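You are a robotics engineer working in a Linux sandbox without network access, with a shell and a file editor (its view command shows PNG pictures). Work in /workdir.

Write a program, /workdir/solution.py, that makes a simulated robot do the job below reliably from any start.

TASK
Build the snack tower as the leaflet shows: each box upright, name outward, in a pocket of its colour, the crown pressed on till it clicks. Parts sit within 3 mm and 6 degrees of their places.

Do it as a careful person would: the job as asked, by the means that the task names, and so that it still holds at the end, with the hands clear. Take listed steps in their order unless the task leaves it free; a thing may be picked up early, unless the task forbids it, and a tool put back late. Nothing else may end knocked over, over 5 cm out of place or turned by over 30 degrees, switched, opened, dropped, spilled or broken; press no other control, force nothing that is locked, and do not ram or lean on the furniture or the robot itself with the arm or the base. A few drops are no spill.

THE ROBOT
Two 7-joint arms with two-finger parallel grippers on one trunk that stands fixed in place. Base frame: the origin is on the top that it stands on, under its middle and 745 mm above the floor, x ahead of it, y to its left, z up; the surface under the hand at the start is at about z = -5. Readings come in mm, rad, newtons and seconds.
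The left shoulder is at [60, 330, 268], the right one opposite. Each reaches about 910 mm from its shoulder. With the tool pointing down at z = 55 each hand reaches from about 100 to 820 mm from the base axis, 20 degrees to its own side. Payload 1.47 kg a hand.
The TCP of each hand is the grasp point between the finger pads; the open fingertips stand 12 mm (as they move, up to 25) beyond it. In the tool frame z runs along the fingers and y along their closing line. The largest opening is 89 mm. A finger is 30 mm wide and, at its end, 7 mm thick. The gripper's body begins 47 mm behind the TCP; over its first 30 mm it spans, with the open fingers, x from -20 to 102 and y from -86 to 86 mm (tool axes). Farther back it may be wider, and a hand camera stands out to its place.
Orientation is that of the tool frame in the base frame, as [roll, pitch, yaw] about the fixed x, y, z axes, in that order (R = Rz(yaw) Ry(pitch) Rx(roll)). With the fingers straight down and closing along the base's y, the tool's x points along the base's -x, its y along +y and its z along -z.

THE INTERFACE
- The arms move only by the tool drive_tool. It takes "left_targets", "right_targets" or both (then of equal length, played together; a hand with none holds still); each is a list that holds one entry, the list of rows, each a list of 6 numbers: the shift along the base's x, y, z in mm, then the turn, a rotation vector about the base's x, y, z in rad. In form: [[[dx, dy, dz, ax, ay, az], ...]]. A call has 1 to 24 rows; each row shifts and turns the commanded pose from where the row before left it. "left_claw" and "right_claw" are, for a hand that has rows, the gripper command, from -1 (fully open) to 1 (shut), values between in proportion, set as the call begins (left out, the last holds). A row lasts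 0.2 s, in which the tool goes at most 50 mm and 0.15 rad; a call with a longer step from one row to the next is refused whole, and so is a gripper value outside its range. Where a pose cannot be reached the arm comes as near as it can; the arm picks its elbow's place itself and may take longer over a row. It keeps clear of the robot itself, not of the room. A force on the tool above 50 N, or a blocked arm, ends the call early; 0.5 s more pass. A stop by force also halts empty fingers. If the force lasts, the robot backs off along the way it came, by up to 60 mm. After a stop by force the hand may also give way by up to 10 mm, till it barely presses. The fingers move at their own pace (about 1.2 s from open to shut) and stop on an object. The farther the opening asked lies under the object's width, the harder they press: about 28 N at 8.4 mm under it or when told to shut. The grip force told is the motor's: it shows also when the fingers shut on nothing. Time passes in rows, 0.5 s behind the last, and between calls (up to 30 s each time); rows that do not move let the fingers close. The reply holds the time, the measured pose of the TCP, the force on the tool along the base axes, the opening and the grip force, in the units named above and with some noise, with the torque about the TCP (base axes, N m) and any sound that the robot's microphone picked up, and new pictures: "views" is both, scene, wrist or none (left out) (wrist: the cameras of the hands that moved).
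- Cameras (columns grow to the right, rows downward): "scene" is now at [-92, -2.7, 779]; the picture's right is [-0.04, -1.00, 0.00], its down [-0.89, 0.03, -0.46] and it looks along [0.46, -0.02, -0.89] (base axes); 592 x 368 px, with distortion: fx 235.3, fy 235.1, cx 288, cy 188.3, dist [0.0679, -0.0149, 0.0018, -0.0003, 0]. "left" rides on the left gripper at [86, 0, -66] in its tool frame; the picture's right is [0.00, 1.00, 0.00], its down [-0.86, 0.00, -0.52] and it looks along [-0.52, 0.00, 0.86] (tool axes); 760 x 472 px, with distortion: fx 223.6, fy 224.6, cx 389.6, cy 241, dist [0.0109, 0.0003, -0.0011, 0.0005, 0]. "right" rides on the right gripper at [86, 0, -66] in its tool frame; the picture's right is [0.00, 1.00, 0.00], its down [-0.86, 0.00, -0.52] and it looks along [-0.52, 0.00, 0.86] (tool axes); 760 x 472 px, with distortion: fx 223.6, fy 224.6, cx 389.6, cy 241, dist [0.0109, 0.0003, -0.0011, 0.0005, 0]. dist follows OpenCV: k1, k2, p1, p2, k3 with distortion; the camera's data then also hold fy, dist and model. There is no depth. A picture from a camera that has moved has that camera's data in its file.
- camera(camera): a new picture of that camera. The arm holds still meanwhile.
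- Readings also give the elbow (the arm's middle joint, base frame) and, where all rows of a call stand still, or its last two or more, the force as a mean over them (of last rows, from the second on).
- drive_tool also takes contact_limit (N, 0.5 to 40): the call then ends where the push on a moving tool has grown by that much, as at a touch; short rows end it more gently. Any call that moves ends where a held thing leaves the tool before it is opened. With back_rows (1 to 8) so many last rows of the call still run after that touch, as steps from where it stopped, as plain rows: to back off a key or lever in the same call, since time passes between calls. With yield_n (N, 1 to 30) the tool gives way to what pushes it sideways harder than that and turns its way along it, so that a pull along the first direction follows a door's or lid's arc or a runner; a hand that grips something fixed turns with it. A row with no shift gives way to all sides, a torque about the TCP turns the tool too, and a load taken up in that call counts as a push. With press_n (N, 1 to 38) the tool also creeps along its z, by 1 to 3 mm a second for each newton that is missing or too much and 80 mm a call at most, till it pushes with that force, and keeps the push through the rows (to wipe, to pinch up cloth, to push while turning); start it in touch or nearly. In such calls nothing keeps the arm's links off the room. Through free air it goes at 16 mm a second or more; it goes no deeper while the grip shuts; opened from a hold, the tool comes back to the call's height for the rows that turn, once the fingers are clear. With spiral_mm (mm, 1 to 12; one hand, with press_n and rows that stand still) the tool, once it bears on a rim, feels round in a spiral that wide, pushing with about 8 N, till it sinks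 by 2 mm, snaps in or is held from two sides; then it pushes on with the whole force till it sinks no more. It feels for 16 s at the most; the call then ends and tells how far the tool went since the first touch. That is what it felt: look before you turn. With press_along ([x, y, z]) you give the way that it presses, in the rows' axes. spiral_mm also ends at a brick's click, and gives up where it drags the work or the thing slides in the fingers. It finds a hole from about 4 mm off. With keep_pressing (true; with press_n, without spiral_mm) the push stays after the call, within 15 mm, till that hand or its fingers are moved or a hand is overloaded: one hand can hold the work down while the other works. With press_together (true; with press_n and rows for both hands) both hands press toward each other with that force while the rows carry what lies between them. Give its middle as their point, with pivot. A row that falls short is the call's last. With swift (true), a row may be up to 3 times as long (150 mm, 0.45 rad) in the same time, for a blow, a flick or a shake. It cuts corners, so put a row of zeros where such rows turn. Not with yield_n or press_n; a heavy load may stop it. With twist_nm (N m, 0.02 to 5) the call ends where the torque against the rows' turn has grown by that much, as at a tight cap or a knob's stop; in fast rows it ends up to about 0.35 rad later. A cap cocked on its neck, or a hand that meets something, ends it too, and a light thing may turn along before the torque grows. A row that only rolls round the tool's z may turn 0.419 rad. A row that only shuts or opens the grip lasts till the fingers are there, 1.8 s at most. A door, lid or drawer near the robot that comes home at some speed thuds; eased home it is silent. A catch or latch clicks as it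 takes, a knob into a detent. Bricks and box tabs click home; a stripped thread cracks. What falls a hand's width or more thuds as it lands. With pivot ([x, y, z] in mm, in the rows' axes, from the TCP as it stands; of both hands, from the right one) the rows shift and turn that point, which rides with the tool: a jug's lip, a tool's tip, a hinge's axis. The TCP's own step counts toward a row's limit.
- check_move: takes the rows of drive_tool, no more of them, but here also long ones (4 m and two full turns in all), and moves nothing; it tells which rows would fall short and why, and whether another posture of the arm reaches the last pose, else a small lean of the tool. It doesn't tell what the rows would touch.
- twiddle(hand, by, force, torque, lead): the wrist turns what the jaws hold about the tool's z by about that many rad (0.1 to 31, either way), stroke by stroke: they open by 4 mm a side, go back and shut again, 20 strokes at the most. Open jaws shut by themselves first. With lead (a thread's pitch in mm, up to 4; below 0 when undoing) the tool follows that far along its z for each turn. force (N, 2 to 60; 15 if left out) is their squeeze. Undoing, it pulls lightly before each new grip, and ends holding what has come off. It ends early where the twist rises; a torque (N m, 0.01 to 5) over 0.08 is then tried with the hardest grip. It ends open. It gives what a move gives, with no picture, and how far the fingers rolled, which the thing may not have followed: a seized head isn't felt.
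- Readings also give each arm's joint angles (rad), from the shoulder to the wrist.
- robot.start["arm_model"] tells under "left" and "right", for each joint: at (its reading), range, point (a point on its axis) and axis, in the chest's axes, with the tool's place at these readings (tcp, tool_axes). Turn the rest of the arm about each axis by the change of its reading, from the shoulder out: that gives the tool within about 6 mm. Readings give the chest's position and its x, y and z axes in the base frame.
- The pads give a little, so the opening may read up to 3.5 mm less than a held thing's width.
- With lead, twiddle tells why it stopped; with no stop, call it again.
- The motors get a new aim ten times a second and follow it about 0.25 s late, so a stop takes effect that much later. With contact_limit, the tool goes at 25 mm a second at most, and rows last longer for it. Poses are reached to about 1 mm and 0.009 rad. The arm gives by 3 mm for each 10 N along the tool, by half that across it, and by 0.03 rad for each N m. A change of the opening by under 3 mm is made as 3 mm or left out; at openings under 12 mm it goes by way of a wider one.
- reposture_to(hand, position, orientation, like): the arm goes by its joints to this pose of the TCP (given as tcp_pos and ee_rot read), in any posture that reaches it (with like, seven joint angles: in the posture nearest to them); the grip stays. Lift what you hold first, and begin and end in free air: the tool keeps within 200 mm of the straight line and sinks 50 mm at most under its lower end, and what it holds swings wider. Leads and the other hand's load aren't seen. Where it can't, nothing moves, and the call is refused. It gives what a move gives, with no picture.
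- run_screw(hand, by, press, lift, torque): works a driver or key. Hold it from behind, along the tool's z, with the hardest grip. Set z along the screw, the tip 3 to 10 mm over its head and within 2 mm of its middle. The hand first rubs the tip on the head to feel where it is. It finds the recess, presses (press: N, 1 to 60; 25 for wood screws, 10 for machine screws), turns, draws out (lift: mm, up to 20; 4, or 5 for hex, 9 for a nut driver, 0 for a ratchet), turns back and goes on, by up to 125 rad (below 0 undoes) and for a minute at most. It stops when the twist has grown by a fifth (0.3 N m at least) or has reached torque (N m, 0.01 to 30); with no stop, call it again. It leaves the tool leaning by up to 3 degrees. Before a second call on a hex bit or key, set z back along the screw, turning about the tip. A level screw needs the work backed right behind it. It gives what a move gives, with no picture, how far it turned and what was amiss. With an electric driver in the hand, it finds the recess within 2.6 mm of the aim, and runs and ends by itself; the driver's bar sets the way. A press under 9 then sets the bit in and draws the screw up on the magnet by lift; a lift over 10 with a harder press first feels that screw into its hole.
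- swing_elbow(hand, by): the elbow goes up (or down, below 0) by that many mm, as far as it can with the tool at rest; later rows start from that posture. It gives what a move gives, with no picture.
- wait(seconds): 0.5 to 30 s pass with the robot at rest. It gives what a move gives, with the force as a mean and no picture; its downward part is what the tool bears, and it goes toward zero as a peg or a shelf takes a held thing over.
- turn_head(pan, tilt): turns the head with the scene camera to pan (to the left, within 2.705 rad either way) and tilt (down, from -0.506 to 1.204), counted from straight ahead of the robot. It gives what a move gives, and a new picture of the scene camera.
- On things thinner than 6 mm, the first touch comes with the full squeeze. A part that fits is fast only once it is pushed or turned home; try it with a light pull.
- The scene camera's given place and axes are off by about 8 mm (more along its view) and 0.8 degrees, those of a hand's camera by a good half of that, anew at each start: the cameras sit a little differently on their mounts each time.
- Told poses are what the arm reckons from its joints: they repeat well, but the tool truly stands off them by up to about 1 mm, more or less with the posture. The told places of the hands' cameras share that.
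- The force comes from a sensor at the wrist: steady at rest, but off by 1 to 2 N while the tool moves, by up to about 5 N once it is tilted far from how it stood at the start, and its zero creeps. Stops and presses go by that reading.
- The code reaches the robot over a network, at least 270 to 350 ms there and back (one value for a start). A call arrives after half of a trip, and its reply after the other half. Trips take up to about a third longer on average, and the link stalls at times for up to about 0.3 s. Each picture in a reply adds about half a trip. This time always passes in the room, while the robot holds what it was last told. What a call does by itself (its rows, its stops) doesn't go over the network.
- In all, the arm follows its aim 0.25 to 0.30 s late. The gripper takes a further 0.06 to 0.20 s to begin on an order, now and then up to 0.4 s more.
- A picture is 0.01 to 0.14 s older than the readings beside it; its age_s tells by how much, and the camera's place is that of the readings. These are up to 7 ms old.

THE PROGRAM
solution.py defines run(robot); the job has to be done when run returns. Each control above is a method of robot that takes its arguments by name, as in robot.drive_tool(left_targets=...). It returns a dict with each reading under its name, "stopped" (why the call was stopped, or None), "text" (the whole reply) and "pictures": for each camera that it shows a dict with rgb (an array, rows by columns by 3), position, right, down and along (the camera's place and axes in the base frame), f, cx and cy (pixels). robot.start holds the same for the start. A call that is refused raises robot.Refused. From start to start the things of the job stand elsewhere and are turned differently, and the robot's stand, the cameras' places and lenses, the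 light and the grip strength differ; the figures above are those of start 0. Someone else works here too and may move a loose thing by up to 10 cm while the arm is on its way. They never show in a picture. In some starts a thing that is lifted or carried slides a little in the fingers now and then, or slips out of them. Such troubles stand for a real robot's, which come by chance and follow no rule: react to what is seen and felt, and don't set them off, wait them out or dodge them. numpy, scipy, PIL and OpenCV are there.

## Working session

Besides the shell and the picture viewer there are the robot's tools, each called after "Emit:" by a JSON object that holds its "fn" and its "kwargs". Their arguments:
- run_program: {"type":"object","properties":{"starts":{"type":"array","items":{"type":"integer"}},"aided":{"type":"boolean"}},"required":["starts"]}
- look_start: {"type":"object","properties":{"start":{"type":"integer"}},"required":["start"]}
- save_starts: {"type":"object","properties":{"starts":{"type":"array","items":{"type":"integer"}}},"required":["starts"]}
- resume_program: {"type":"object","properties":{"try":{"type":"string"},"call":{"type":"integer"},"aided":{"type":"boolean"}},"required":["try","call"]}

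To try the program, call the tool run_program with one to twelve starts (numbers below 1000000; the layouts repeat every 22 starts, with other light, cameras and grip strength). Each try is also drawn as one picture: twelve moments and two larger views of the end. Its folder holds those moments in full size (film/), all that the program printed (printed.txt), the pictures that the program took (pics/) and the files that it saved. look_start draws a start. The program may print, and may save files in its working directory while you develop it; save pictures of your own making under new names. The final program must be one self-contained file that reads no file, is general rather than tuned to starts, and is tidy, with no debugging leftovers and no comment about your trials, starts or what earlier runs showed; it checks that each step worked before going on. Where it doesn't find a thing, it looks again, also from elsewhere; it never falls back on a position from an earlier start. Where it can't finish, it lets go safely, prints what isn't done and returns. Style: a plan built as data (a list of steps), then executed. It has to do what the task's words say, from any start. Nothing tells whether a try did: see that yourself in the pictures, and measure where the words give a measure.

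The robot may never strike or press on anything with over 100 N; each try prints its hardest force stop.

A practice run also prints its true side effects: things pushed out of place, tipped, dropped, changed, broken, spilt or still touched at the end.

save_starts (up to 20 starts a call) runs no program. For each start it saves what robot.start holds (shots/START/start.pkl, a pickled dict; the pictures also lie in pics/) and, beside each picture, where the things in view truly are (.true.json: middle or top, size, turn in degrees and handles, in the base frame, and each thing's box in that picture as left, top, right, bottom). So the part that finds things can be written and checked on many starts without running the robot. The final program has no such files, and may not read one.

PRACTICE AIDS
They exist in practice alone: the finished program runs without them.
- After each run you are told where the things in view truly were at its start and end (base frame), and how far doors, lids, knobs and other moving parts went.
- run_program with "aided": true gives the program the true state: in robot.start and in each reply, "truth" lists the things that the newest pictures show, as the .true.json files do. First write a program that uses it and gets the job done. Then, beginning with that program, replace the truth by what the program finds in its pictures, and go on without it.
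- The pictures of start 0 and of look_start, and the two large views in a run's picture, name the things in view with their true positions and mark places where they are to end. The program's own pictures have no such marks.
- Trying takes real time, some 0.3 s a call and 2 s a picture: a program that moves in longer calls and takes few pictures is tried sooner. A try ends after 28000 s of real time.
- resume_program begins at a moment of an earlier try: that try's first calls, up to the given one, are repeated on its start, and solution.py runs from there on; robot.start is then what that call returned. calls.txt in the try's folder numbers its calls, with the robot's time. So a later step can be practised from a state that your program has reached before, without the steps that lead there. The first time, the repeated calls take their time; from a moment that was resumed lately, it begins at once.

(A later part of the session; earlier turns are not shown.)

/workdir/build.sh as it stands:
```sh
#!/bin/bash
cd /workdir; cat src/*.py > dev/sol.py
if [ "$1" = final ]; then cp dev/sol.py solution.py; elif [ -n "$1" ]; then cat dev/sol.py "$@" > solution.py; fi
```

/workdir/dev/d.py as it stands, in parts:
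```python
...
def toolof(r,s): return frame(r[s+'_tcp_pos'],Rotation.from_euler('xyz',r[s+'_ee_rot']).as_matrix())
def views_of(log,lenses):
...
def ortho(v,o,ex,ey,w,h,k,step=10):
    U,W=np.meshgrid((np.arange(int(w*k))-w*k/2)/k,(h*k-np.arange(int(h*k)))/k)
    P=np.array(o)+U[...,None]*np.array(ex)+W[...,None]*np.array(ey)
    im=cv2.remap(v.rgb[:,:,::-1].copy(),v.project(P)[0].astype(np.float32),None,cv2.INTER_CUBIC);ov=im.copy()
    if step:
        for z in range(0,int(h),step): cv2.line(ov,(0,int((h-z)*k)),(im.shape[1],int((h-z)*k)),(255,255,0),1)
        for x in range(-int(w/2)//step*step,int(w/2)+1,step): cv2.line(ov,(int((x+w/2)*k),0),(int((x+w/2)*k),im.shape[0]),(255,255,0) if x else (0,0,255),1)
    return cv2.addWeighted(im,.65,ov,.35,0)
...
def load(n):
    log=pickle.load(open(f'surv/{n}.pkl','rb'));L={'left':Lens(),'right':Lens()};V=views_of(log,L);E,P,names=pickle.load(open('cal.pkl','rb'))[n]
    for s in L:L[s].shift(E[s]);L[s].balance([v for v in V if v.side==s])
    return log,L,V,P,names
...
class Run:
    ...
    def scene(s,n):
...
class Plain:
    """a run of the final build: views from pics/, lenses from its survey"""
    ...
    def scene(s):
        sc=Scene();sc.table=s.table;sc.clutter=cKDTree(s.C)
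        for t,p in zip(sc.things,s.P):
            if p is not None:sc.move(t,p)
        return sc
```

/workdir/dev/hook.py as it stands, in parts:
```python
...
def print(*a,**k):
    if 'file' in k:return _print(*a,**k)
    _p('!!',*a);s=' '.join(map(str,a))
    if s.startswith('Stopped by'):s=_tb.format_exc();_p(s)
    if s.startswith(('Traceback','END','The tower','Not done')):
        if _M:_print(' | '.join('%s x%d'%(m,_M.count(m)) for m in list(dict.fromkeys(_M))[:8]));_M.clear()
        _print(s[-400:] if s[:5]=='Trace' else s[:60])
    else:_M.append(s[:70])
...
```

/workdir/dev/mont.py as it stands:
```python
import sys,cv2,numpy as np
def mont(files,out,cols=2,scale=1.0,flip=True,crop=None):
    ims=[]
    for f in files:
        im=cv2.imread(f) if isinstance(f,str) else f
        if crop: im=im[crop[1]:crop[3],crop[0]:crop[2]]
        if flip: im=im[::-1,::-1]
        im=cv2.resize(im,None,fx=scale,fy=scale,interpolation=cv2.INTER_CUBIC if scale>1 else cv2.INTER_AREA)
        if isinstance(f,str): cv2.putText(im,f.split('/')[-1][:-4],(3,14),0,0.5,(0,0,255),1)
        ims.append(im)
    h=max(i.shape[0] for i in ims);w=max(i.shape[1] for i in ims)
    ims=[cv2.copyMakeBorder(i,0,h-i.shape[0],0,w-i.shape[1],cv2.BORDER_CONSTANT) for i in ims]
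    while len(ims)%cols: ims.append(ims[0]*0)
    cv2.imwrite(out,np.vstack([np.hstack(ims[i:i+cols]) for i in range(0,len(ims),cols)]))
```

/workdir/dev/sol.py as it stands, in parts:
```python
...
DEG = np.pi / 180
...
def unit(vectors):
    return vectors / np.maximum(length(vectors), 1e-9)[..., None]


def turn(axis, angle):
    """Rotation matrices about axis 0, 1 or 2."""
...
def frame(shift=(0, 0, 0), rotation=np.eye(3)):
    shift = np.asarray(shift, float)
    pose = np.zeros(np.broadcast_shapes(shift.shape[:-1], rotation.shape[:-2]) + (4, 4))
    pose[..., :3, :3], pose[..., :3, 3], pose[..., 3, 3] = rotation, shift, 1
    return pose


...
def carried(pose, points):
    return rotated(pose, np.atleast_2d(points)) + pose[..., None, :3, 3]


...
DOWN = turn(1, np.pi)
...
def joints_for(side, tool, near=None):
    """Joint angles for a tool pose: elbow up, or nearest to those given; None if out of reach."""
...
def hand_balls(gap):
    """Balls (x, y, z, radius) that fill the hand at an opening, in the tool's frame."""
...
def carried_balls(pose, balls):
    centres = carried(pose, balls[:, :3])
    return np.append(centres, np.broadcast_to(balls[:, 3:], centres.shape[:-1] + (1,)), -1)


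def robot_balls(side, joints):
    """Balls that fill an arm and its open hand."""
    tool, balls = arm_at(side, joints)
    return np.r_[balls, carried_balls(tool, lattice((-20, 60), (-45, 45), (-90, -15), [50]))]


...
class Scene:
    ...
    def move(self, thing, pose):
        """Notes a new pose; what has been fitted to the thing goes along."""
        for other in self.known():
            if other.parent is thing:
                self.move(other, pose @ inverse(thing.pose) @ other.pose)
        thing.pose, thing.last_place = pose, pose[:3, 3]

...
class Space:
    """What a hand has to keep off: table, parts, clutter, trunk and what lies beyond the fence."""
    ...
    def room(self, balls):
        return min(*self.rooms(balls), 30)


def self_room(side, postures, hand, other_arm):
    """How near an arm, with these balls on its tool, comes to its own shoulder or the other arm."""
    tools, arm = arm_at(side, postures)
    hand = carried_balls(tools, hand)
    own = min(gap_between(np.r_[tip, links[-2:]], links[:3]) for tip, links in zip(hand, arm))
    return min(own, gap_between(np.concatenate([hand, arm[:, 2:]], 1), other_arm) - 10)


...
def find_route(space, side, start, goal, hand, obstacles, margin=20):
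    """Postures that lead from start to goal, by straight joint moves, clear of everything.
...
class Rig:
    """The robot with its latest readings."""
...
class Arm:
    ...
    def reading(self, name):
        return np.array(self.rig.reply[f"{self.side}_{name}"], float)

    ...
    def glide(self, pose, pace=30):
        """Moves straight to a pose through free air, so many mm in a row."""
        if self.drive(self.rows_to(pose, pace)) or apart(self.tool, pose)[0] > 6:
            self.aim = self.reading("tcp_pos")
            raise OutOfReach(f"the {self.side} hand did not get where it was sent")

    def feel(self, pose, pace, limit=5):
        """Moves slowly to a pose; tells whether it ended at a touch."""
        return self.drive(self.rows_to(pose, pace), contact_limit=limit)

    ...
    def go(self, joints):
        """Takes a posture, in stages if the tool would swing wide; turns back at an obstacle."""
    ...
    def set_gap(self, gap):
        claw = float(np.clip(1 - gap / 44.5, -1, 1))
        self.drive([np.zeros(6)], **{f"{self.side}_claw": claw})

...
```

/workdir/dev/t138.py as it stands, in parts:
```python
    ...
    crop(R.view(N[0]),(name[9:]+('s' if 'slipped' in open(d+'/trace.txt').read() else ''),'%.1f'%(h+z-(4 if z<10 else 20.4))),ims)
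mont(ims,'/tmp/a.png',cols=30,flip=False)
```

```bash
cd /workdir && cat src/60_planner.py; cat dev/hook.py
```

```text
# ---------------------------------------------------------------- choosing grips and ways

HOVER = 115
ELBOW_ROOM = 125
PARKED = np.array([-2.4, 0.3, 1.6, 1.1, 0, 2.1, 0])
IDLE_BALLS = {side: robot_balls(other, PARKED) for side, other in zip(SIDES, SIDES[::-1])}
Station = namedtuple("Station", "cost tool way opening joints")
Move = namedtuple("Move", "cost side grip source pick goal place")


class Space:
    """What a hand has to keep off: table, parts, clutter, trunk and what lies beyond the fence."""

    def __init__(self, scene, but=()):
        self.table, self.fence = scene.table, scene.fence
        parts = cKDTree(np.vstack([scene.points(but), *scene.doubtful_points()]))
        self.trees = [parts, TRUNK, scene.clutter]

    @cached_property
    def canopy(self):
        """Points high over the clutter, where thin things may stand unseen."""
        return cKDTree(gridded(self.trees[2].data * (1, 1, 0), 20) + 250 * Z)

    def headroom(self, balls):
        balls = balls.reshape(-1, 4)
        raised = np.maximum(balls[:, :3], (-np.inf, -np.inf, 250))
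        return (self.canopy.query(raised)[0] - balls[:, 3]).min()

    def rooms(self, balls):
        """The least distance of the balls from each of these; the clutter is known only roughly."""
        centres, radii = balls[..., :3].reshape(-1, 3), balls[..., 3].ravel()
        parts, trunk, clutter = ((tree.query(centres, distance_upper_bound=radii.max() + 40)[0]
                                  - radii).min() for tree in self.trees)
        table = (centres[:, 2] - radii - self.table).min()
        fence = (np.interp(centres[:, 1], ACROSS, self.fence) - centres[:, 0] - radii).min()
        return parts, trunk, max(clutter - 8, 0.4 * clutter), 3 * table + 3, fence

    def room(self, balls):
        return min(*self.rooms(balls), 30)


def self_room(side, postures, hand, other_arm):
    """How near an arm, with these balls on its tool, comes to its own shoulder or the other arm."""
    tools, arm = arm_at(side, postures)
    hand = carried_balls(tools, hand)
    own = min(gap_between(np.r_[tip, links[-2:]], links[:3]) for tip, links in zip(hand, arm))
    return min(own, gap_between(np.concatenate([hand, arm[:, 2:]], 1), other_arm) - 10)


def column_distance(points):
    return np.min([length((points - shoulder)[..., :2]) for shoulder in SHOULDERS.values()], 0)


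def swept(balls, way):
    return balls + np.array([0, 7, 15, 25, 40, 60, 85, HOVER])[:, None, None] * np.r_[way, 0]


class Site:
    """A pose of a thing, and the stations from which a hand can take it or leave it there."""

    def __init__(self, planner, space, thing, pose, seat, grips):
        self.planner, self.space, self.thing, self.pose = planner, space, thing, pose
        self.seat, self.grips, self.is_proven = seat, grips, len(grips) == 1
        self.tools = pose @ np.array([grip.tool for grip in self.grips])
        leans = np.arccos(-self.tools[:, 2, 2].clip(-1, 1)) / DEG
        free = np.hypot(column_distance(self.tools[:, :3, 3]), self.tools[:, 2, 3] - 78) - 101
        self.least_costs = np.where((leans < 80) & (free > 0),
                                    (leans / 22) ** 2 + (15 - free).clip(0), np.inf)
        self.entry, self.station = lru_cache(None)(self.entry), lru_cache(None)(self.station)

    def moved(self, pose, seat=None):
        grips = [grip.squared or grip for grip in self.grips]
        return Site(self.planner, self.space, self.thing, pose, seat, grips)

    @property
    def rests(self):
        """The ways in which to set the thing down: one that stands is not laid flat."""
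        if self.pose[2, 2] > 0.7:
            return self.thing.kind.rests[:1]
        return [*self.thing.kind.rests[:3], self.thing.shape.resting(self.pose[:3, :3])]

    def least_opening(self, index):
        return self.grips[index].width + self.grips[index].slack + 6

    def entry(self, index):
        """The room that the hand has in a grip, and the best way out for it."""
        tool, shape = self.tools[index], self.thing.shape
        hand = carried_balls(tool, hand_balls(round(self.least_opening(index))))
        load = carried_balls(self.pose, shape.beads)
        best, most = (0, Z), self.space.room(hand)
        ways = [Z, -tool[:3, 2]]
        if self.seat and self.grips[index].dip:
            load[:, 2] += self.thing.kind.sinks + 6
        elif self.seat or self.thing.name == "topper" or tool[2, 2] < -0.99:
            ways = [Z]
        for way in ways:
            if most > best[0] + 1.5:
                path = swept(hand, way)
                room = self.space.room(path)
                if room > best[0] + 1.5 and self.clears_thing(path) and self.comes_free(load, way):
                    best = room, way
        return best

    def comes_free(self, load, way):
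        return self.space.room(swept(load, way)) > min(self.space.room(load), 4) - 1.5

    def clears_thing(self, balls):
        if self.is_proven:
            return True
        own = carried_balls(inverse(self.pose), balls.reshape(-1, 4))
        return (self.thing.shape.tree.query(own[:, :3])[0] - own[:, 3]).min() > 1

    def station(self, side, index):
        """How the arm of one side comes to a grip, or None."""
        tool = self.tools[index]
        low = None if self.planner.has_failed(side, tool) else joints_for(side, tool)
        if low is None or not self.entry(index)[0]:
            return None
        room, way = self.entry(index)
        high = joints_for(side, frame(HOVER * way) @ tool, low)
        if high is None or abs(high - low).max() > 1.2:
            return None
        postures = np.array([low, high])
        arm_room = min(self.space.room(arm_at(side, postures)[1][:, 3:]),
                       self_room(side, postures, hand_balls(60), IDLE_BALLS[side]))
        if arm_room < 5:
            return None
        cost = (self.least_costs[index] + max(40 / room - 2, 0) + 30 / arm_room - 1
                + 0.7 * strain(postures).max())
        return Station(cost, tool, way, min(self.least_opening(index) + min(room, 16), 88), high)


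class Planner:
    """Chooses which arm takes which part in which grip, and where it is set down on the way."""

    def __init__(self, scene):
        self.scene, self.failures = scene, []

    def has_failed(self, side, tool):
        return any(side == failed and is_near(tool, pose, 8, 8) for failed, pose in self.failures)

    def sites(self, thing, seats=(), grips=None):
        """The site where the thing is, and one for each of the seats."""
        pose = frame(self.scene.depth_in_table(thing, thing.pose) * Z) @ thing.pose
        space = Space(self.scene, [thing])
        source = Site(self, space, thing, pose, None, grips or thing.kind.grips)
        raised = frame(thing.kind.slides * Z)
        goals = [source.moved(raised @ self.scene.seat_pose(seat), seat) for seat in seats]
        for goal in goals:
            goal.least_costs[[grip.is_rough for grip in source.grips]] = np.inf
        return source, goals

    @staticmethod
    def best_move(pairs, limit=np.inf, sides=SIDES):
        """The cheapest move under a limit between any pair of sites, or None."""
        options = [(bound, n, index) for n, (source, goal) in enumerate(pairs)
                   for index, bound in enumerate(source.least_costs + goal.least_costs
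                                                 + [grip.cost for grip in source.grips])]
        best = None
        for bound, n, index in sorted(options):
            if bound >= limit:
                break
            source, goal = pairs[n]
            for side in sides:
                pick = source.station(side, index)
                place = pick and goal.station(side, index)
                cost = pick.cost + place.cost + source.grips[index].cost if place else np.inf
                if cost < limit:
                    best = Move(cost, side, source.grips[index], source, pick, goal, place)
                    limit = cost - 0.5
        return best

    def free_sites(self, source, sides, near, rests, shunned=()):
        """Sites on free parts of the table that the arms of these sides reach, near a point."""
        scene, thing = self.scene, source.thing
        spots = scene.table_spots
        for side in sides:
            spots = spots[abs(length((spots - SHOULDERS[side])[:, :2]) - 420) < 220]
        size = max(length(carried(rest, thing.shape.points)[:, :2]).max() for rest in rests)
        for point in shunned:
            spots = spots[length((spots - point)[:, :2]) > ELBOW_ROOM + size + 5]
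        rooms = scene.floor_plan([thing]).query(spots[:, :2])[0] - size
        order = np.argsort(0.06 * length(spots - near) - rooms.clip(max=60))
        spots = spots[order[rooms[order] > 8]]
        for _ in range(5):
            if len(spots):
                yield [source.moved(frame(spots[0], turn(2, k * np.pi / 4)) @ rest)
                       for rest in rests for k in range(8)]
                spots = spots[length(spots - spots[0]) > 80]

    def sides_for(self, sites):
        return [side for side in SIDES if self.best_move(list(zip(sites, sites)), sides=[side])]

    def relay(self, source, goals, limit):
        """The first of two moves that bring a thing to one of the goals by way of the table."""
        takers, givers = self.sides_for([source]), self.sides_for(goals)
        if not takers or not givers:
            return None
        needed = {sides[0] for sides in (takers, givers) if len(sides) == 1}
        best = None
        for sites in self.free_sites(source, needed, goals[0].pose[:3, 3], source.rests):
            for site in sites:
                first = self.best_move([(source, site)], limit)
                onward = [(site, goal) for goal in goals]
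                second = first and self.best_move(onward, limit - first.cost)
                if second:
                    best, limit = first, first.cost + second.cost - 1
        return best

    def next_move(self, things, seats):
        """A move that brings one of the things to one of the seats, or nearer to that."""
        sites = [self.sites(thing, seats) for thing in things]
        move = self.best_move([(source, goal) for source, goals in sites for goal in goals])
        if move and move.cost < 30:
            return move
        for source, goals in sites:
            relay = self.relay(source, goals, move.cost - 8 if move else np.inf)
            if relay:
                return relay
        for source, goals in sites:
            if not move and self.sides_for(goals):
                point, givers = source.pose[:3, 3], self.sides_for(goals)
                stands = next(self.free_sites(source, givers, point, source.rests[:1]), [])
                move = self.relay(source, stands, np.inf) or self.removal(source, point)
        return move or self.clearing(things[0].pose[:3, 3], things) or self.shove(things[0])

    def base_shift(self):
        """A short move that takes the base away from the arms' columns, or None."""
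        base = self.scene.the("base")
        spots = base.pose[:3, 3] + lattice(np.arange(-45, 46, 3), np.arange(-45, 46, 3), [0])
        shifts = length(spots - base.pose[:3, 3])
        others, distance = self.scene.floor_plan([base]), column_distance(base.pose[:3, 3])
        gains = column_distance(spots).clip(max=222) - distance - 0.3 * shifts
        gains[(shifts > 45) | (others.query(spots[:, :2])[0] < 103)] = 0
        if gains.max() < 6:
            return None
        source, _ = self.sites(base)
        goal = source.moved(frame(spots[gains.argmax()], base.pose[:3, :3]))
        return self.best_move([(source, goal)])

    def base_front(self):
        """The base's pose with that yellow pocket in front which faces the robot and is free."""
        poses = self.scene.the("base").pose @ spin(np.radians(QUARTERS))
        bows = carried(poses, -96 * Y)[:, 0]
        return poses[np.argmax(poses[:, 0, 1] + 0.1 * column_distance(bows).clip(max=195))]

    def lookouts(self, point, heading, sides):
        """Arms and postures from which a camera looks down on a point, from about a heading."""
        space = Space(self.scene)
        sides = sorted(sides, key=lambda side: length(SHOULDERS[side] - point))
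        for side, distance, aside in product(sides, (250, 320, 400), (0, 50, -50, 95, -95)):
            eye = point + distance * turn(2, heading) @ turn(1, 32 * DEG) @ Z
            tool = frame(eye, turn(2, heading + np.pi + aside * DEG) @ DOWN) @ frame((-86, 0, 66))
            joints = joints_for(side, tool)
            if (joints is not None and space.room(robot_balls(side, joints)[3:]) > 10
                    and self_room(side, joints[None], hand_balls(89), IDLE_BALLS[side]) > 25):
                yield side, joints

    def removal(self, source, point):
        """A move that lays a thing down on a free spot away from a point, or None."""
        for side in self.sides_for([source]):
            for sites in self.free_sites(source, [side], point, source.rests, [point]):
                move = self.best_move([(source, site) for site in sites])
                if move:
                    return move
        return None

    def clearing(self, point, spared):
        """A move that takes the nearest loose part away from a point, or None."""
        distances = {thing: length(carried(thing.pose, thing.shape.points) - point).min()
                     for thing in self.scene.known(spared)
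                     if thing.parent is None and thing.name not in ("base", "holder", "topper")}
        moves = (self.removal(self.sites(thing)[0], point)
                 for thing in sorted(distances, key=distances.get) if distances[thing] < ELBOW_ROOM)
        return next(filter(None, moves), None)

    def shove(self, thing):
        """A move that pushes a thing out of a tight spot with shut fingers, or None."""
        points, pairs = carried(thing.pose, thing.shape.points), []
        others = self.scene.floor_plan([thing])
        rooms, middle = others.query(points[:, :2])[0], points.mean(0)
        for heading in () if self.scene.is_on_tower(thing) else range(0, 360, 20):
            way, aside, _ = turn(2, heading * DEG).T
            new_rooms = others.query((points + 55 * way)[:, :2])[0]
            if new_rooms.min() > 5 and new_rooms.mean() > rooms.mean() + 8:
                rear = middle + (((points - middle) @ way).min() - 12) * way
                grips = [grip._replace(tool=inverse(thing.pose) @ grip.tool)
                         for shift in (0, -18, 18) for skew in (0, 45, 90, 135)
                         for grip in grips_at(rear + shift * aside - 6 * (skew != 90) * way,
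                                              [heading + skew], 0, abs(shift) / 4, 0, 45)]
                source, _ = self.sites(thing, grips=grips)
                pairs.append((source, source.moved(frame(60 * way) @ source.pose)))
        return self.best_move(pairs)


def find_route(space, side, start, goal, hand, obstacles, margin=20):
    """Postures that lead from start to goal, by straight joint moves, clear of everything.

    hand: the balls that ride on the tool.  obstacles: the balls of the other arm.
    """
    def rooms(postures):
        tools, arm = arm_at(side, postures)
        tips = carried_balls(tools, hand)
        return np.r_[space.rooms(tips), space.headroom(tips[:, ::3]), space.rooms(arm[:, 3:]),
                     self_room(side, postures, hand, obstacles), tools[:, 2, 3].min() - 90]

    def shifted(posture, rise, pull):
        tool = arm_at(side, posture)[0]
        inward = unit((SHOULDERS[side] - tool[:3, 3]) * (1, 1, 0))
        return joints_for(side, frame(rise * Z + pull * inward) @ tool, posture)

    @lru_cache(None)
    def is_clear(first, second):
        ends = np.array([stops[first], stops[second]])
        count = int(abs(ends[1] - ends[0]).max() / 0.05) + 2
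        return all(rooms(np.linspace(*ends, count)) >= np.minimum(margin, rooms(ends) - 3))

    stops = [start, goal]
    if is_clear(0, 1):
        return [goal]
    vias = [shifted(*choice) for choice
            in product(np.linspace(start, goal, 5), (50, 120, 210), (-80, 0, 110, 220))]
    vias += list((start + CHANCE.uniform(size=(60, 7)) * (goal - start)
                  + CHANCE.normal(0, 0.3, (60, 7))).clip(*JOINT_RANGE))
    stops += [via for via in vias if via is not None and rooms(via[None]).min() > margin]
    lengths = length(np.array(stops)[:, None] - stops) + 0.4
    for _ in range(500):
        towards_goal, route = dijkstra(lengths, indices=1, return_predecessors=True)[1], [0]
        while towards_goal[route[-1]] >= 0:
            route.append(towards_goal[route[-1]])
        blocked = next((leg for leg in zip(route, route[1:]) if not is_clear(*leg)), None)
        if len(route) == 1:
            break
        if blocked is None:
            return [stops[index] for index in route[1:]]
        lengths[blocked] = lengths[blocked[::-1]] = np.inf
    return find_route(space, side, start, goal, hand, obstacles, margin / 2) if margin > 5 else None


# ---- dev hooks
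import pickle as _pk, time as _tm, traceback as _tb, sys as _sys
np.set_printoptions(suppress=True, precision=1, linewidth=170)
_LOG=[];_B=[];_F=[]
def _p(*a):
    if not _F:_F.append(open('trace.txt','w'))
    print(*a,file=_F[0],flush=True)
_print=print
_M=[]
def print(*a,**k):
    if 'file' in k:return _print(*a,**k)
    _p('!!',*a);s=' '.join(map(str,a))
    if s.startswith('Stopped by'):s=_tb.format_exc();_p(s)
    if s.startswith(('Traceback','END','The tower','Not done')):
        if _M:_print(' | '.join('%s x%d'%(m,_M.count(m)) for m in list(dict.fromkeys(_M))[:8]));_M.clear()
        _print(s[-400:] if s[:5]=='Trace' else s[:60])
    else:_M.append(s[:70])
def _tw(a,b,axes=np.eye(4)):
    t=twist_between(a,b);R=axes[:3,:3];return np.r_[t[:3]@R,t[3:]@R/DEG].round(1)
def _state():
    b=_B[0];sc=b.scene;ix=lambda t:None if t is None else sc.things.index(t)
    return dict(table=sc.table,things=[dict(vars(t),kind=None,shape=None,parent=ix(t.parent),seat=t.seat and (PLAN.index(t.seat.step),t.seat.turned)) for t in sc.things],
      arms={s:dict(error=a.lens.error,white=a.lens.white,load=ix(a.load),held=a.held,way_out=a.way_out) for s,a in b.rig.arms.items()},call=_N[0],done=len(b.done))
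_N=[0]
def _wrap(cls,name,after=None,before=None):
    f=getattr(cls,name)
    def g(*a,**k):
        c=before(*a,**k) if before else None
        try:r=f(*a,**k)
        except OutOfReach as e:
            if name=='call':_N[0]-=1;_p('   REFUSED',_N[0],str(e)[-50:],k.get('hand'),np.round(k.get('position',0)),np.round(k.get('like',0),2).tolist(),'from',a[0].arms[k.get('hand','left')].joints.round(2).tolist())
            raise
        if after:after(r,c,*a,**k)
        return r
    setattr(cls,name,g)
def _call(r,c,s,control,**k):
    if r.get('stopped') and 'changed by as much' not in r['stopped'] or r.get('heard'):_p('   call',_N[0],control,r.get('stopped'),r.get('heard'))
    if 'spiral_mm' in k:_p('   SPIRAL',_N[0],[l for l in r['text'].split('\n') if not l.startswith(('left_','right_','chest','head','time','left j','right j'))][:3])
    if control=='reposture_to' and abs(s.arms[k['hand']].joints-k['like']).max()>.25:_p('   POSTURE',_N[0],np.round(k['like'],2).tolist(),s.arms[k['hand']].joints.round(2).tolist())
def _count(*a,**k):_N[0]+=1
_wrap(Rig,'call',_call,_count)
def _look(v,c,a):
    pic=a.rig.reply['pictures'][a.side]
    _LOG.append(dict(side=a.side,pic={k:x for k,x in pic.items() if k!='rgb'},tool=v.tool,gap=a.gap,balls=v.balls,state=_state(),truth=a.rig.reply.get('truth'),by=_sys._getframe(2).f_code.co_name));v.n=len(_LOG)-1
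_wrap(Arm,'look',_look)
def _track(r,c,s,t,views,*a,**k):
    f=max(_J,key=lambda f:f.merit) if r and np.allclose(_J[-1].pose,t.pose) else _J[0];_LOG[views[-1].n].setdefault('tracked',[]).append((s.things.index(t),c,f.pose))
    if len(views)<8 or not r:_p('   track',t.name,[v.n for v in views],'OK' if r else 'LOST','m%.2f q%.2f s%.2f w%d n%d'%(f.merit,f.quality,f.support,f.weight,f.count),_tw(c,t.pose if r else f.pose,views[-1].tool),*(['off',_tw(s.seat_pose(t.seat),t.pose,s.seat_pose(t.seat))] if t.seat else []))
_wrap(Scene,'track',_track,lambda s,t,*a,**k:(_J.clear(),t.pose)[1])
_J=[]
_wrap(Scene,'judge',lambda r,*a,**k:_J.append(r))
def _carry(s,m,*a):
    if m:
        ln=lambda s:round(np.degrees(np.arccos(-s.tool[2,2].clip(-1,1))))
        _p('MOVE call %d t%d %s %s %s c%.0f w%d g%d lean %d/%d'%(_N[0],s.rig.reply['time'],m.source.thing.name,m.side,m.goal.seat.turned if m.goal.seat else 'RELAY',m.cost,m.grip.width,m.grip.cost,ln(m.pick),ln(m.place)),m.source.pose[:3,3],m.goal.pose[:3,3]);_ST[_N[0]]=_state()
_ST={}
_wrap(Builder,'carry',None,_carry);_wrap(Builder,'slide',None,_carry)
_wrap(Builder,'take',lambda r,c,s,a,m:_p('   held gap %.1f F %.1f'%(a.gap,a.reading('grasp_force')),_tw(inverse(m.grip.tool),a.held)))
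_wrap(Arm,'feel',lambda r,c,a,p,*x,**k:_p('   feel',x,r,_tw(p,a.tool),a.reading('ft_force')))
_wrap(Builder,'__init__',lambda r,c,s,*a:_B.insert(0,s))
_do=Builder.do
def _do2(b,step):
    R=globals().get('RESUME')
    if R:
        L=_pk.loads(R[0]);st=L['states'][R[1]]
        if not b.done:
            sc=b.scene;sc.table=st['table'];sc.clutter=cKDTree(L['clutter']);sc.table_spots=np.c_[L['spots'][:,:2].astype(float),np.full(len(L['spots']),sc.table)];_N[0]=R[1]
            for t,d in zip(sc.things,st['things']):
                for k,x in d.items():
                    if k=='parent':t.parent=None if x is None else sc.things[x]
                    elif k=='seat':t.seat=x and Seat(PLAN[x[0]],x[1])
                    elif k not in('kind','shape'):setattr(t,k,x)
            [sc.fence_in(t,75) for t in sc.known()]
            for s,a in b.rig.arms.items():a.lens.shift(st['arms'][s]['error']);a.lens.white=st['arms'][s]['white']
        if len(b.done)<st['done']:b.done.append(step);return True
    _p('STEP call %d t%d'%(_N[0],b.rig.reply['time']),step.action,step.part);_ST[_N[0]]=_state()
    return _do(b,step)
Builder.do=_do2
_run=run
def run(robot):
    t0=_tm.time()
    try:_run(robot)
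    except Exception:print(_tb.format_exc())
    finally:
        sc=_B[0].scene
        _pk.dump(dict(views=_LOG,states=_ST,end=_state(),clutter=sc.clutter.data,spots=sc.table_spots),open('log.pkl','wb'))
        print('END real %d cpu %d sim %d calls %d pics %d'%(_tm.time()-t0,_tm.process_time(),_B[0].rig.reply['time'],_N[0],len(_LOG)))
```

```bash
cd /workdir && ls runs/044* runs/045*; cat runs/044*/printed.txt runs/045*/printed.txt; sed -n 530,540p runs/043_start213/calls.txt | cut -c1-250; ls dev/t13*.py dev/t14*.py; cat dev/t139.py
```

```text
runs/044_start213:
calls.txt
film
film.png
log.pkl
pics
printed.txt
solution.py

runs/045_start213:
calls.txt
film
film.png
pics
printed.txt
solution.py
[[-2.000e-01  9.800e-01  0.000e+00  3.294e+02]
 [ 9.800e-01  2.000e-01 -2.000e-02 -8.530e+01]
 [-2.000e-02  0.000e+00 -1.000e+00  2.800e+02]
 [ 0.000e+00  0.000e+00  0.000e+00  1.000e+00]] [329.71100257 -86.59194813 197.01063835]
0 False [-0.2  0.  -1.9] [-0.4 -0.9 -0.5]
1 False [-0.1  0.1 -3.8] [-0.7 -0.9 -0.2]
2 False [-0.2  0.2 -6.1] [-0.4 -0.9 -0.4]
3 False [-0.1  0.  -8.4] [-0.6 -0.9 -0.4]
4 False [ -0.1   0.1 -10.2] [-0.4 -0.9 -0.3]
5 False [ -0.1   0.1 -12.1] [-0.3 -0.7  0.4]
6 True [  0.    0.2 -12.1] [-0.4 -0.8 -0.1]
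Traceback (most recent call last):
  File "solution.py", line 2494, in run
    for p in find_route(Space(sc),'left',o.joints,q,hand_balls(89),robot_balls('right',a.joints)):o.go(p)
             ~~~~~~~~~~^^^^^^^^^^^^^^^^^^^^^^^^^^^^^^^^^^^^^^^^^^^^^^^^^^^^^^^^^^^^^^^^^^^^^^^^^^
TypeError: 'NoneType' object is not iterable
530 1152.2 s drive_tool
531 1154.3 s drive_tool
532 1156.6 s reposture_to
533 1156.9 s check_move
534 1158.0 s drive_tool
535 1162.9 s drive_tool
536 1164.0 s drive_tool
537 1165.3 s drive_tool
538 1168.2 s drive_tool
539 1169.9 s drive_tool
540 1171.0 s drive_tool
dev/t13.py
dev/t130.py
dev/t131.py
dev/t132.py
dev/t133.py
dev/t134.py
dev/t135.py
dev/t136.py
dev/t137.py
dev/t138.py
dev/t139.py
dev/t140.py
from d import *
L=pickle.load(open('../runs/044_start213/log.pkl','rb'));r=L[0]['reply'];T=toolof(r,'right');tip=T[:3,3]+83*T[:3,2]
other=robot_balls('right',np.array(r['right_joint angles']));q0=np.array(r['left_joint angles'])
sc=Scene();sc.clutter=cKDTree(lattice(np.arange(150,900,30),np.arange(-900,900,30),[60]));sc.table=-4
for t in sc.things:sc.move(t,frame((329,-87,80)))
n=0
for hd,dist,el,tilt,roll in product((170,155,140,30,45),(170,200,240),(85,70),(0,15,30,45),(0,90,-90,180)):
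    heading=hd*DEG;eye=tip+15*Z+dist*turn(2,heading)@turn(1,el*DEG)@Z
    tool=frame(eye,turn(2,heading)@turn(1,tilt*DEG)@turn(2,np.pi+roll*DEG)@DOWN)@frame((-86,0,66))
    if unit(tip-eye)@(tool[:3,:3]@(-.52,0,.86))<.8:continue
    q=joints_for('left',tool)
    if q is None:continue
    a,b=self_room('left',q[None],hand_balls(89),other),Space(sc).room(carried_balls(tool,hand_balls(89)))
    if a>0 and b>8:
        print(hd,dist,el,tilt,roll,round(a),round(b),q.round(3).tolist());n+=1
        if n>8:break
```

```bash
cd /workdir/dev && cat > t141.py <<'E'
from d import *
L=pickle.load(open('../runs/044_start213/log.pkl','rb'));r=L[0]['reply'];T=toolof(r,'right');tip=T[:3,3]+83*T[:3,2]
other=robot_balls('right',np.array(r['right_joint angles']));q0=np.array(r['left_joint angles'])
sc=Plain('043_start213').scene()
for t in sc.things:
    if t.name!='holder':sc.move(t,frame((329,-87,80)))
n=0
for hd,dist,el,tilt,roll in product((170,155,140,30,45),(170,200,240),(85,70),(0,15,30,45),(0,90,-90,180)):
    heading=hd*DEG;eye=tip+15*Z+dist*turn(2,heading)@turn(1,el*DEG)@Z
    tool=frame(eye,turn(2,heading)@turn(1,tilt*DEG)@turn(2,np.pi+roll*DEG)@DOWN)@frame((-86,0,66))
    if unit(tip-eye)@(tool[:3,:3]@(-.52,0,.86))<.75:continue
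    q=joints_for('left',tool)
    if q is None:continue
    a,b=self_room('left',q[None],hand_balls(89),other),Space(sc).room(carried_balls(tool,hand_balls(89)))
    if a>10 and b>15:
        ro=find_route(Space(sc),'left',q0,q,hand_balls(89),other)
        print(hd,dist,el,tilt,roll,round(a),round(b),ro and [x.round(3).tolist() for x in ro]);n+=bool(ro)
        if n>4:break
E
OMP_NUM_THREADS=1 timeout 500 python t141.py
```

```text
170 200 70 45 -90 21 30 None
170 240 70 45 90 20 30 [[0.506, -1.261, 0.505, 2.409, -0.161, 1.817, -0.43], [0.878, -0.895, 0.74, 2.765, -0.251, 0.889, -0.14]]
170 240 70 45 -90 25 30 None
155 200 70 45 -90 25 30 [[-0.717, -0.59, 0.8, 1.767, 0.232, 1.678, 1.04], [0.644, -1.054, 0.626, 2.314, 0.046, 1.14, 2.298], [0.301, -0.767, 1.213, 2.539, 0.043, 0.508, 2.65]]
155 240 70 45 90 22 30 [[-0.177, -1.114, 0.501, 2.36, -0.144, 1.816, -0.445], [1.183, -1.108, 0.259, 3.007, -0.535, 0.789, -0.35]]
140 170 70 45 -90 10 30 None
140 200 70 45 90 16 30 [[-1.364, -0.498, 0.686, 1.771, 0.074, 1.798, -0.511], [0.992, -1.004, -0.186, 3.08, -0.774, 0.357, -0.805]]
140 200 70 45 -90 22 30 [[-0.465, -0.769, 0.456, 1.775, 0.091, 1.894, 0.845], [0.36, -1.101, 0.38, 2.224, -0.032, 1.565, 1.505], [0.833, -0.782, 0.489, 2.309, -0.108, 0.881, 2.226], [0.72, -0.722, 0.772, 2.805, -0.185, 0.307, 2.534]]
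```

```bash
cd /workdir && cat > dev/side.py <<'E'


def run(robot):
    import pickle
    rig=Rig(robot);a,o=rig.arms['right'],rig.arms['left'];log=[]
    def look(x,tag):
        v=x.look();log.append(dict(side=x.side,pic=rig.reply['pictures'][x.side],reply={k:w for k,w in rig.reply.items() if k!='pictures'},tag=tag))
    try:
        look(a,'own')
        for p in np.array([[0.506, -1.261, 0.505, 2.409, -0.161, 1.817, -0.43], [0.878, -0.895, 0.74, 2.765, -0.251, 0.889, -0.14]]):o.go(p)
        o.set_gap(89);look(o,'side')
        t0=a.tool
        s=a.feel(frame(-14*Z)@t0,1.2,3);look(o,'down');print(s,(a.tool-t0)[:3,3].round(1),a.reading('ft_force'))
        for dx in (-3.5,3.5):
            a.glide(frame(np.r_[a.aim[:2],t0[2,3]],t0[:3,:3]));t=t0@frame(dx*X);a.glide(t)
            s=a.feel(frame(-26*Z)@t,1.2,3);look(o,'dx%.1f'%dx);print(dx,s,(a.tool-t0)[:3,3].round(1),a.reading('ft_force'))
        look(a,'own')
    finally:pickle.dump(log,open('log.pkl','wb'))
E
./build.sh dev/side.py
```

```text
(no output)
```

Emit:
{"fn": "resume_program", "kwargs": {"try": "043_start213", "call": 536, "aided": true}}

```text
start 213: the program ran to its end; ended at 1198 s after 17 calls; force stops 0; side effects: tw topper is still touched; picture: runs/046_start213/film.png
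truly, at the start (base frame, mm): tower base middle [329.0, -87.0, 11.0], turned -78.0 degrees; tower drum middle [498.0, 59.0, 44.0], turned -72.0 degrees; upper tier middle [520.0, -247.0, 37.0], turned -84.0 degrees; wafer snack box middle [401.0, -221.0, 34.0], turned 163.0 degrees; cracker snack box middle [426.0, 288.0, 34.0], turned 119.0 degrees; wafer snack box middle [309.0, 87.0, 34.0], turned 122.0 degrees; cracker snack box middle [267.0, 181.0, 34.0], turned 68.0 degrees; wafer snack box middle [522.0, -20.0, 34.0], turned 7.0 degrees; cracker snack box middle [76.0, 182.0, 34.0], turned -15.0 degrees; wafer snack box middle [474.0, -95.0, 34.0], turned -171.0 degrees; cracker snack box middle [545.0, -94.0, 34.0], turned 54.0 degrees; coconut snack box middle [315.0, 224.0, 27.0], turned -62.0 degrees; coconut snack box middle [129.0, 40.0, 27.0], turned 135.0 degrees; coconut snack box middle [388.0, 152.0, 27.0], turned -134.0 degrees; coconut snack box middle [397.0, 66.0, 27.0], turned 157.0 degrees; large ribbon hoop middle [230.0, -329.0, 15.0], turned 94.0 degrees
truly, at the end (base frame, mm): tower base middle [329.0, -87.0, 11.0], turned -78.0 degrees; tower drum middle [329.0, -86.0, 58.0], turned 12.0 degrees; upper tier middle [329.0, -86.0, 130.0], turned 11.0 degrees; wafer snack box middle [342.0, -153.0, 48.0], turned 11.0 degrees; wafer snack box middle [396.0, -73.0, 48.0], turned 101.0 degrees; cracker snack box middle [291.0, -144.0, 48.0], turned -34.0 degrees; wafer snack box middle [262.0, -101.0, 48.0], turned -78.0 degrees; cracker snack box middle [366.0, -29.0, 48.0], turned 147.0 degrees; wafer snack box middle [315.0, -21.0, 48.0], turned -168.0 degrees; cracker snack box middle [272.0, -50.0, 48.0], turned -124.0 degrees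; coconut snack box middle [322.0, -51.0, 125.0], turned -169.0 degrees; coconut snack box middle [336.0, -122.0, 125.0], turned 11.0 degrees; coconut snack box middle [366.0, -79.0, 125.0], turned 101.0 degrees; coconut snack box middle [293.0, -94.0, 125.0], turned -79.0 degrees; large ribbon hoop middle [323.0, -88.0, 45.0], turned -78.0 degrees; small ribbon hoop middle [325.0, -87.0, 123.0], turned -79.0 degrees
True [ -0.1   0.1 -12.1] [-0.6 -0.9 -0.2]
-3.5 False [  0.4  -3.4 -26. ] [-0.5 -1.6 -0.5]
3.5 True [ -0.7   3.7 -12.7] [-0.5 -0.8 -0.4]
```

```bash
cd /workdir/dev && cat > t140.py <<'E'
from d import *
R=Plain('043_start213');L=pickle.load(open('../runs/046_start213/log.pkl','rb'));V=views_of(L,R.L);ims=[]
for k in (1,2,3,4):
    T=toolof(L[k]['reply'],'right')
    im=ortho(V[k],carried(T,np.array([0,0,120.])),T[:3,0],-T[:3,2],80,150,4,10);cv2.putText(im,L[k]['tag'],(3,14),0,.5,(0,0,255),1);ims.append(im)
mont(ims,'/tmp/a.png',cols=4,flip=False)
E
python t140.py
```

```text
(no output)
```

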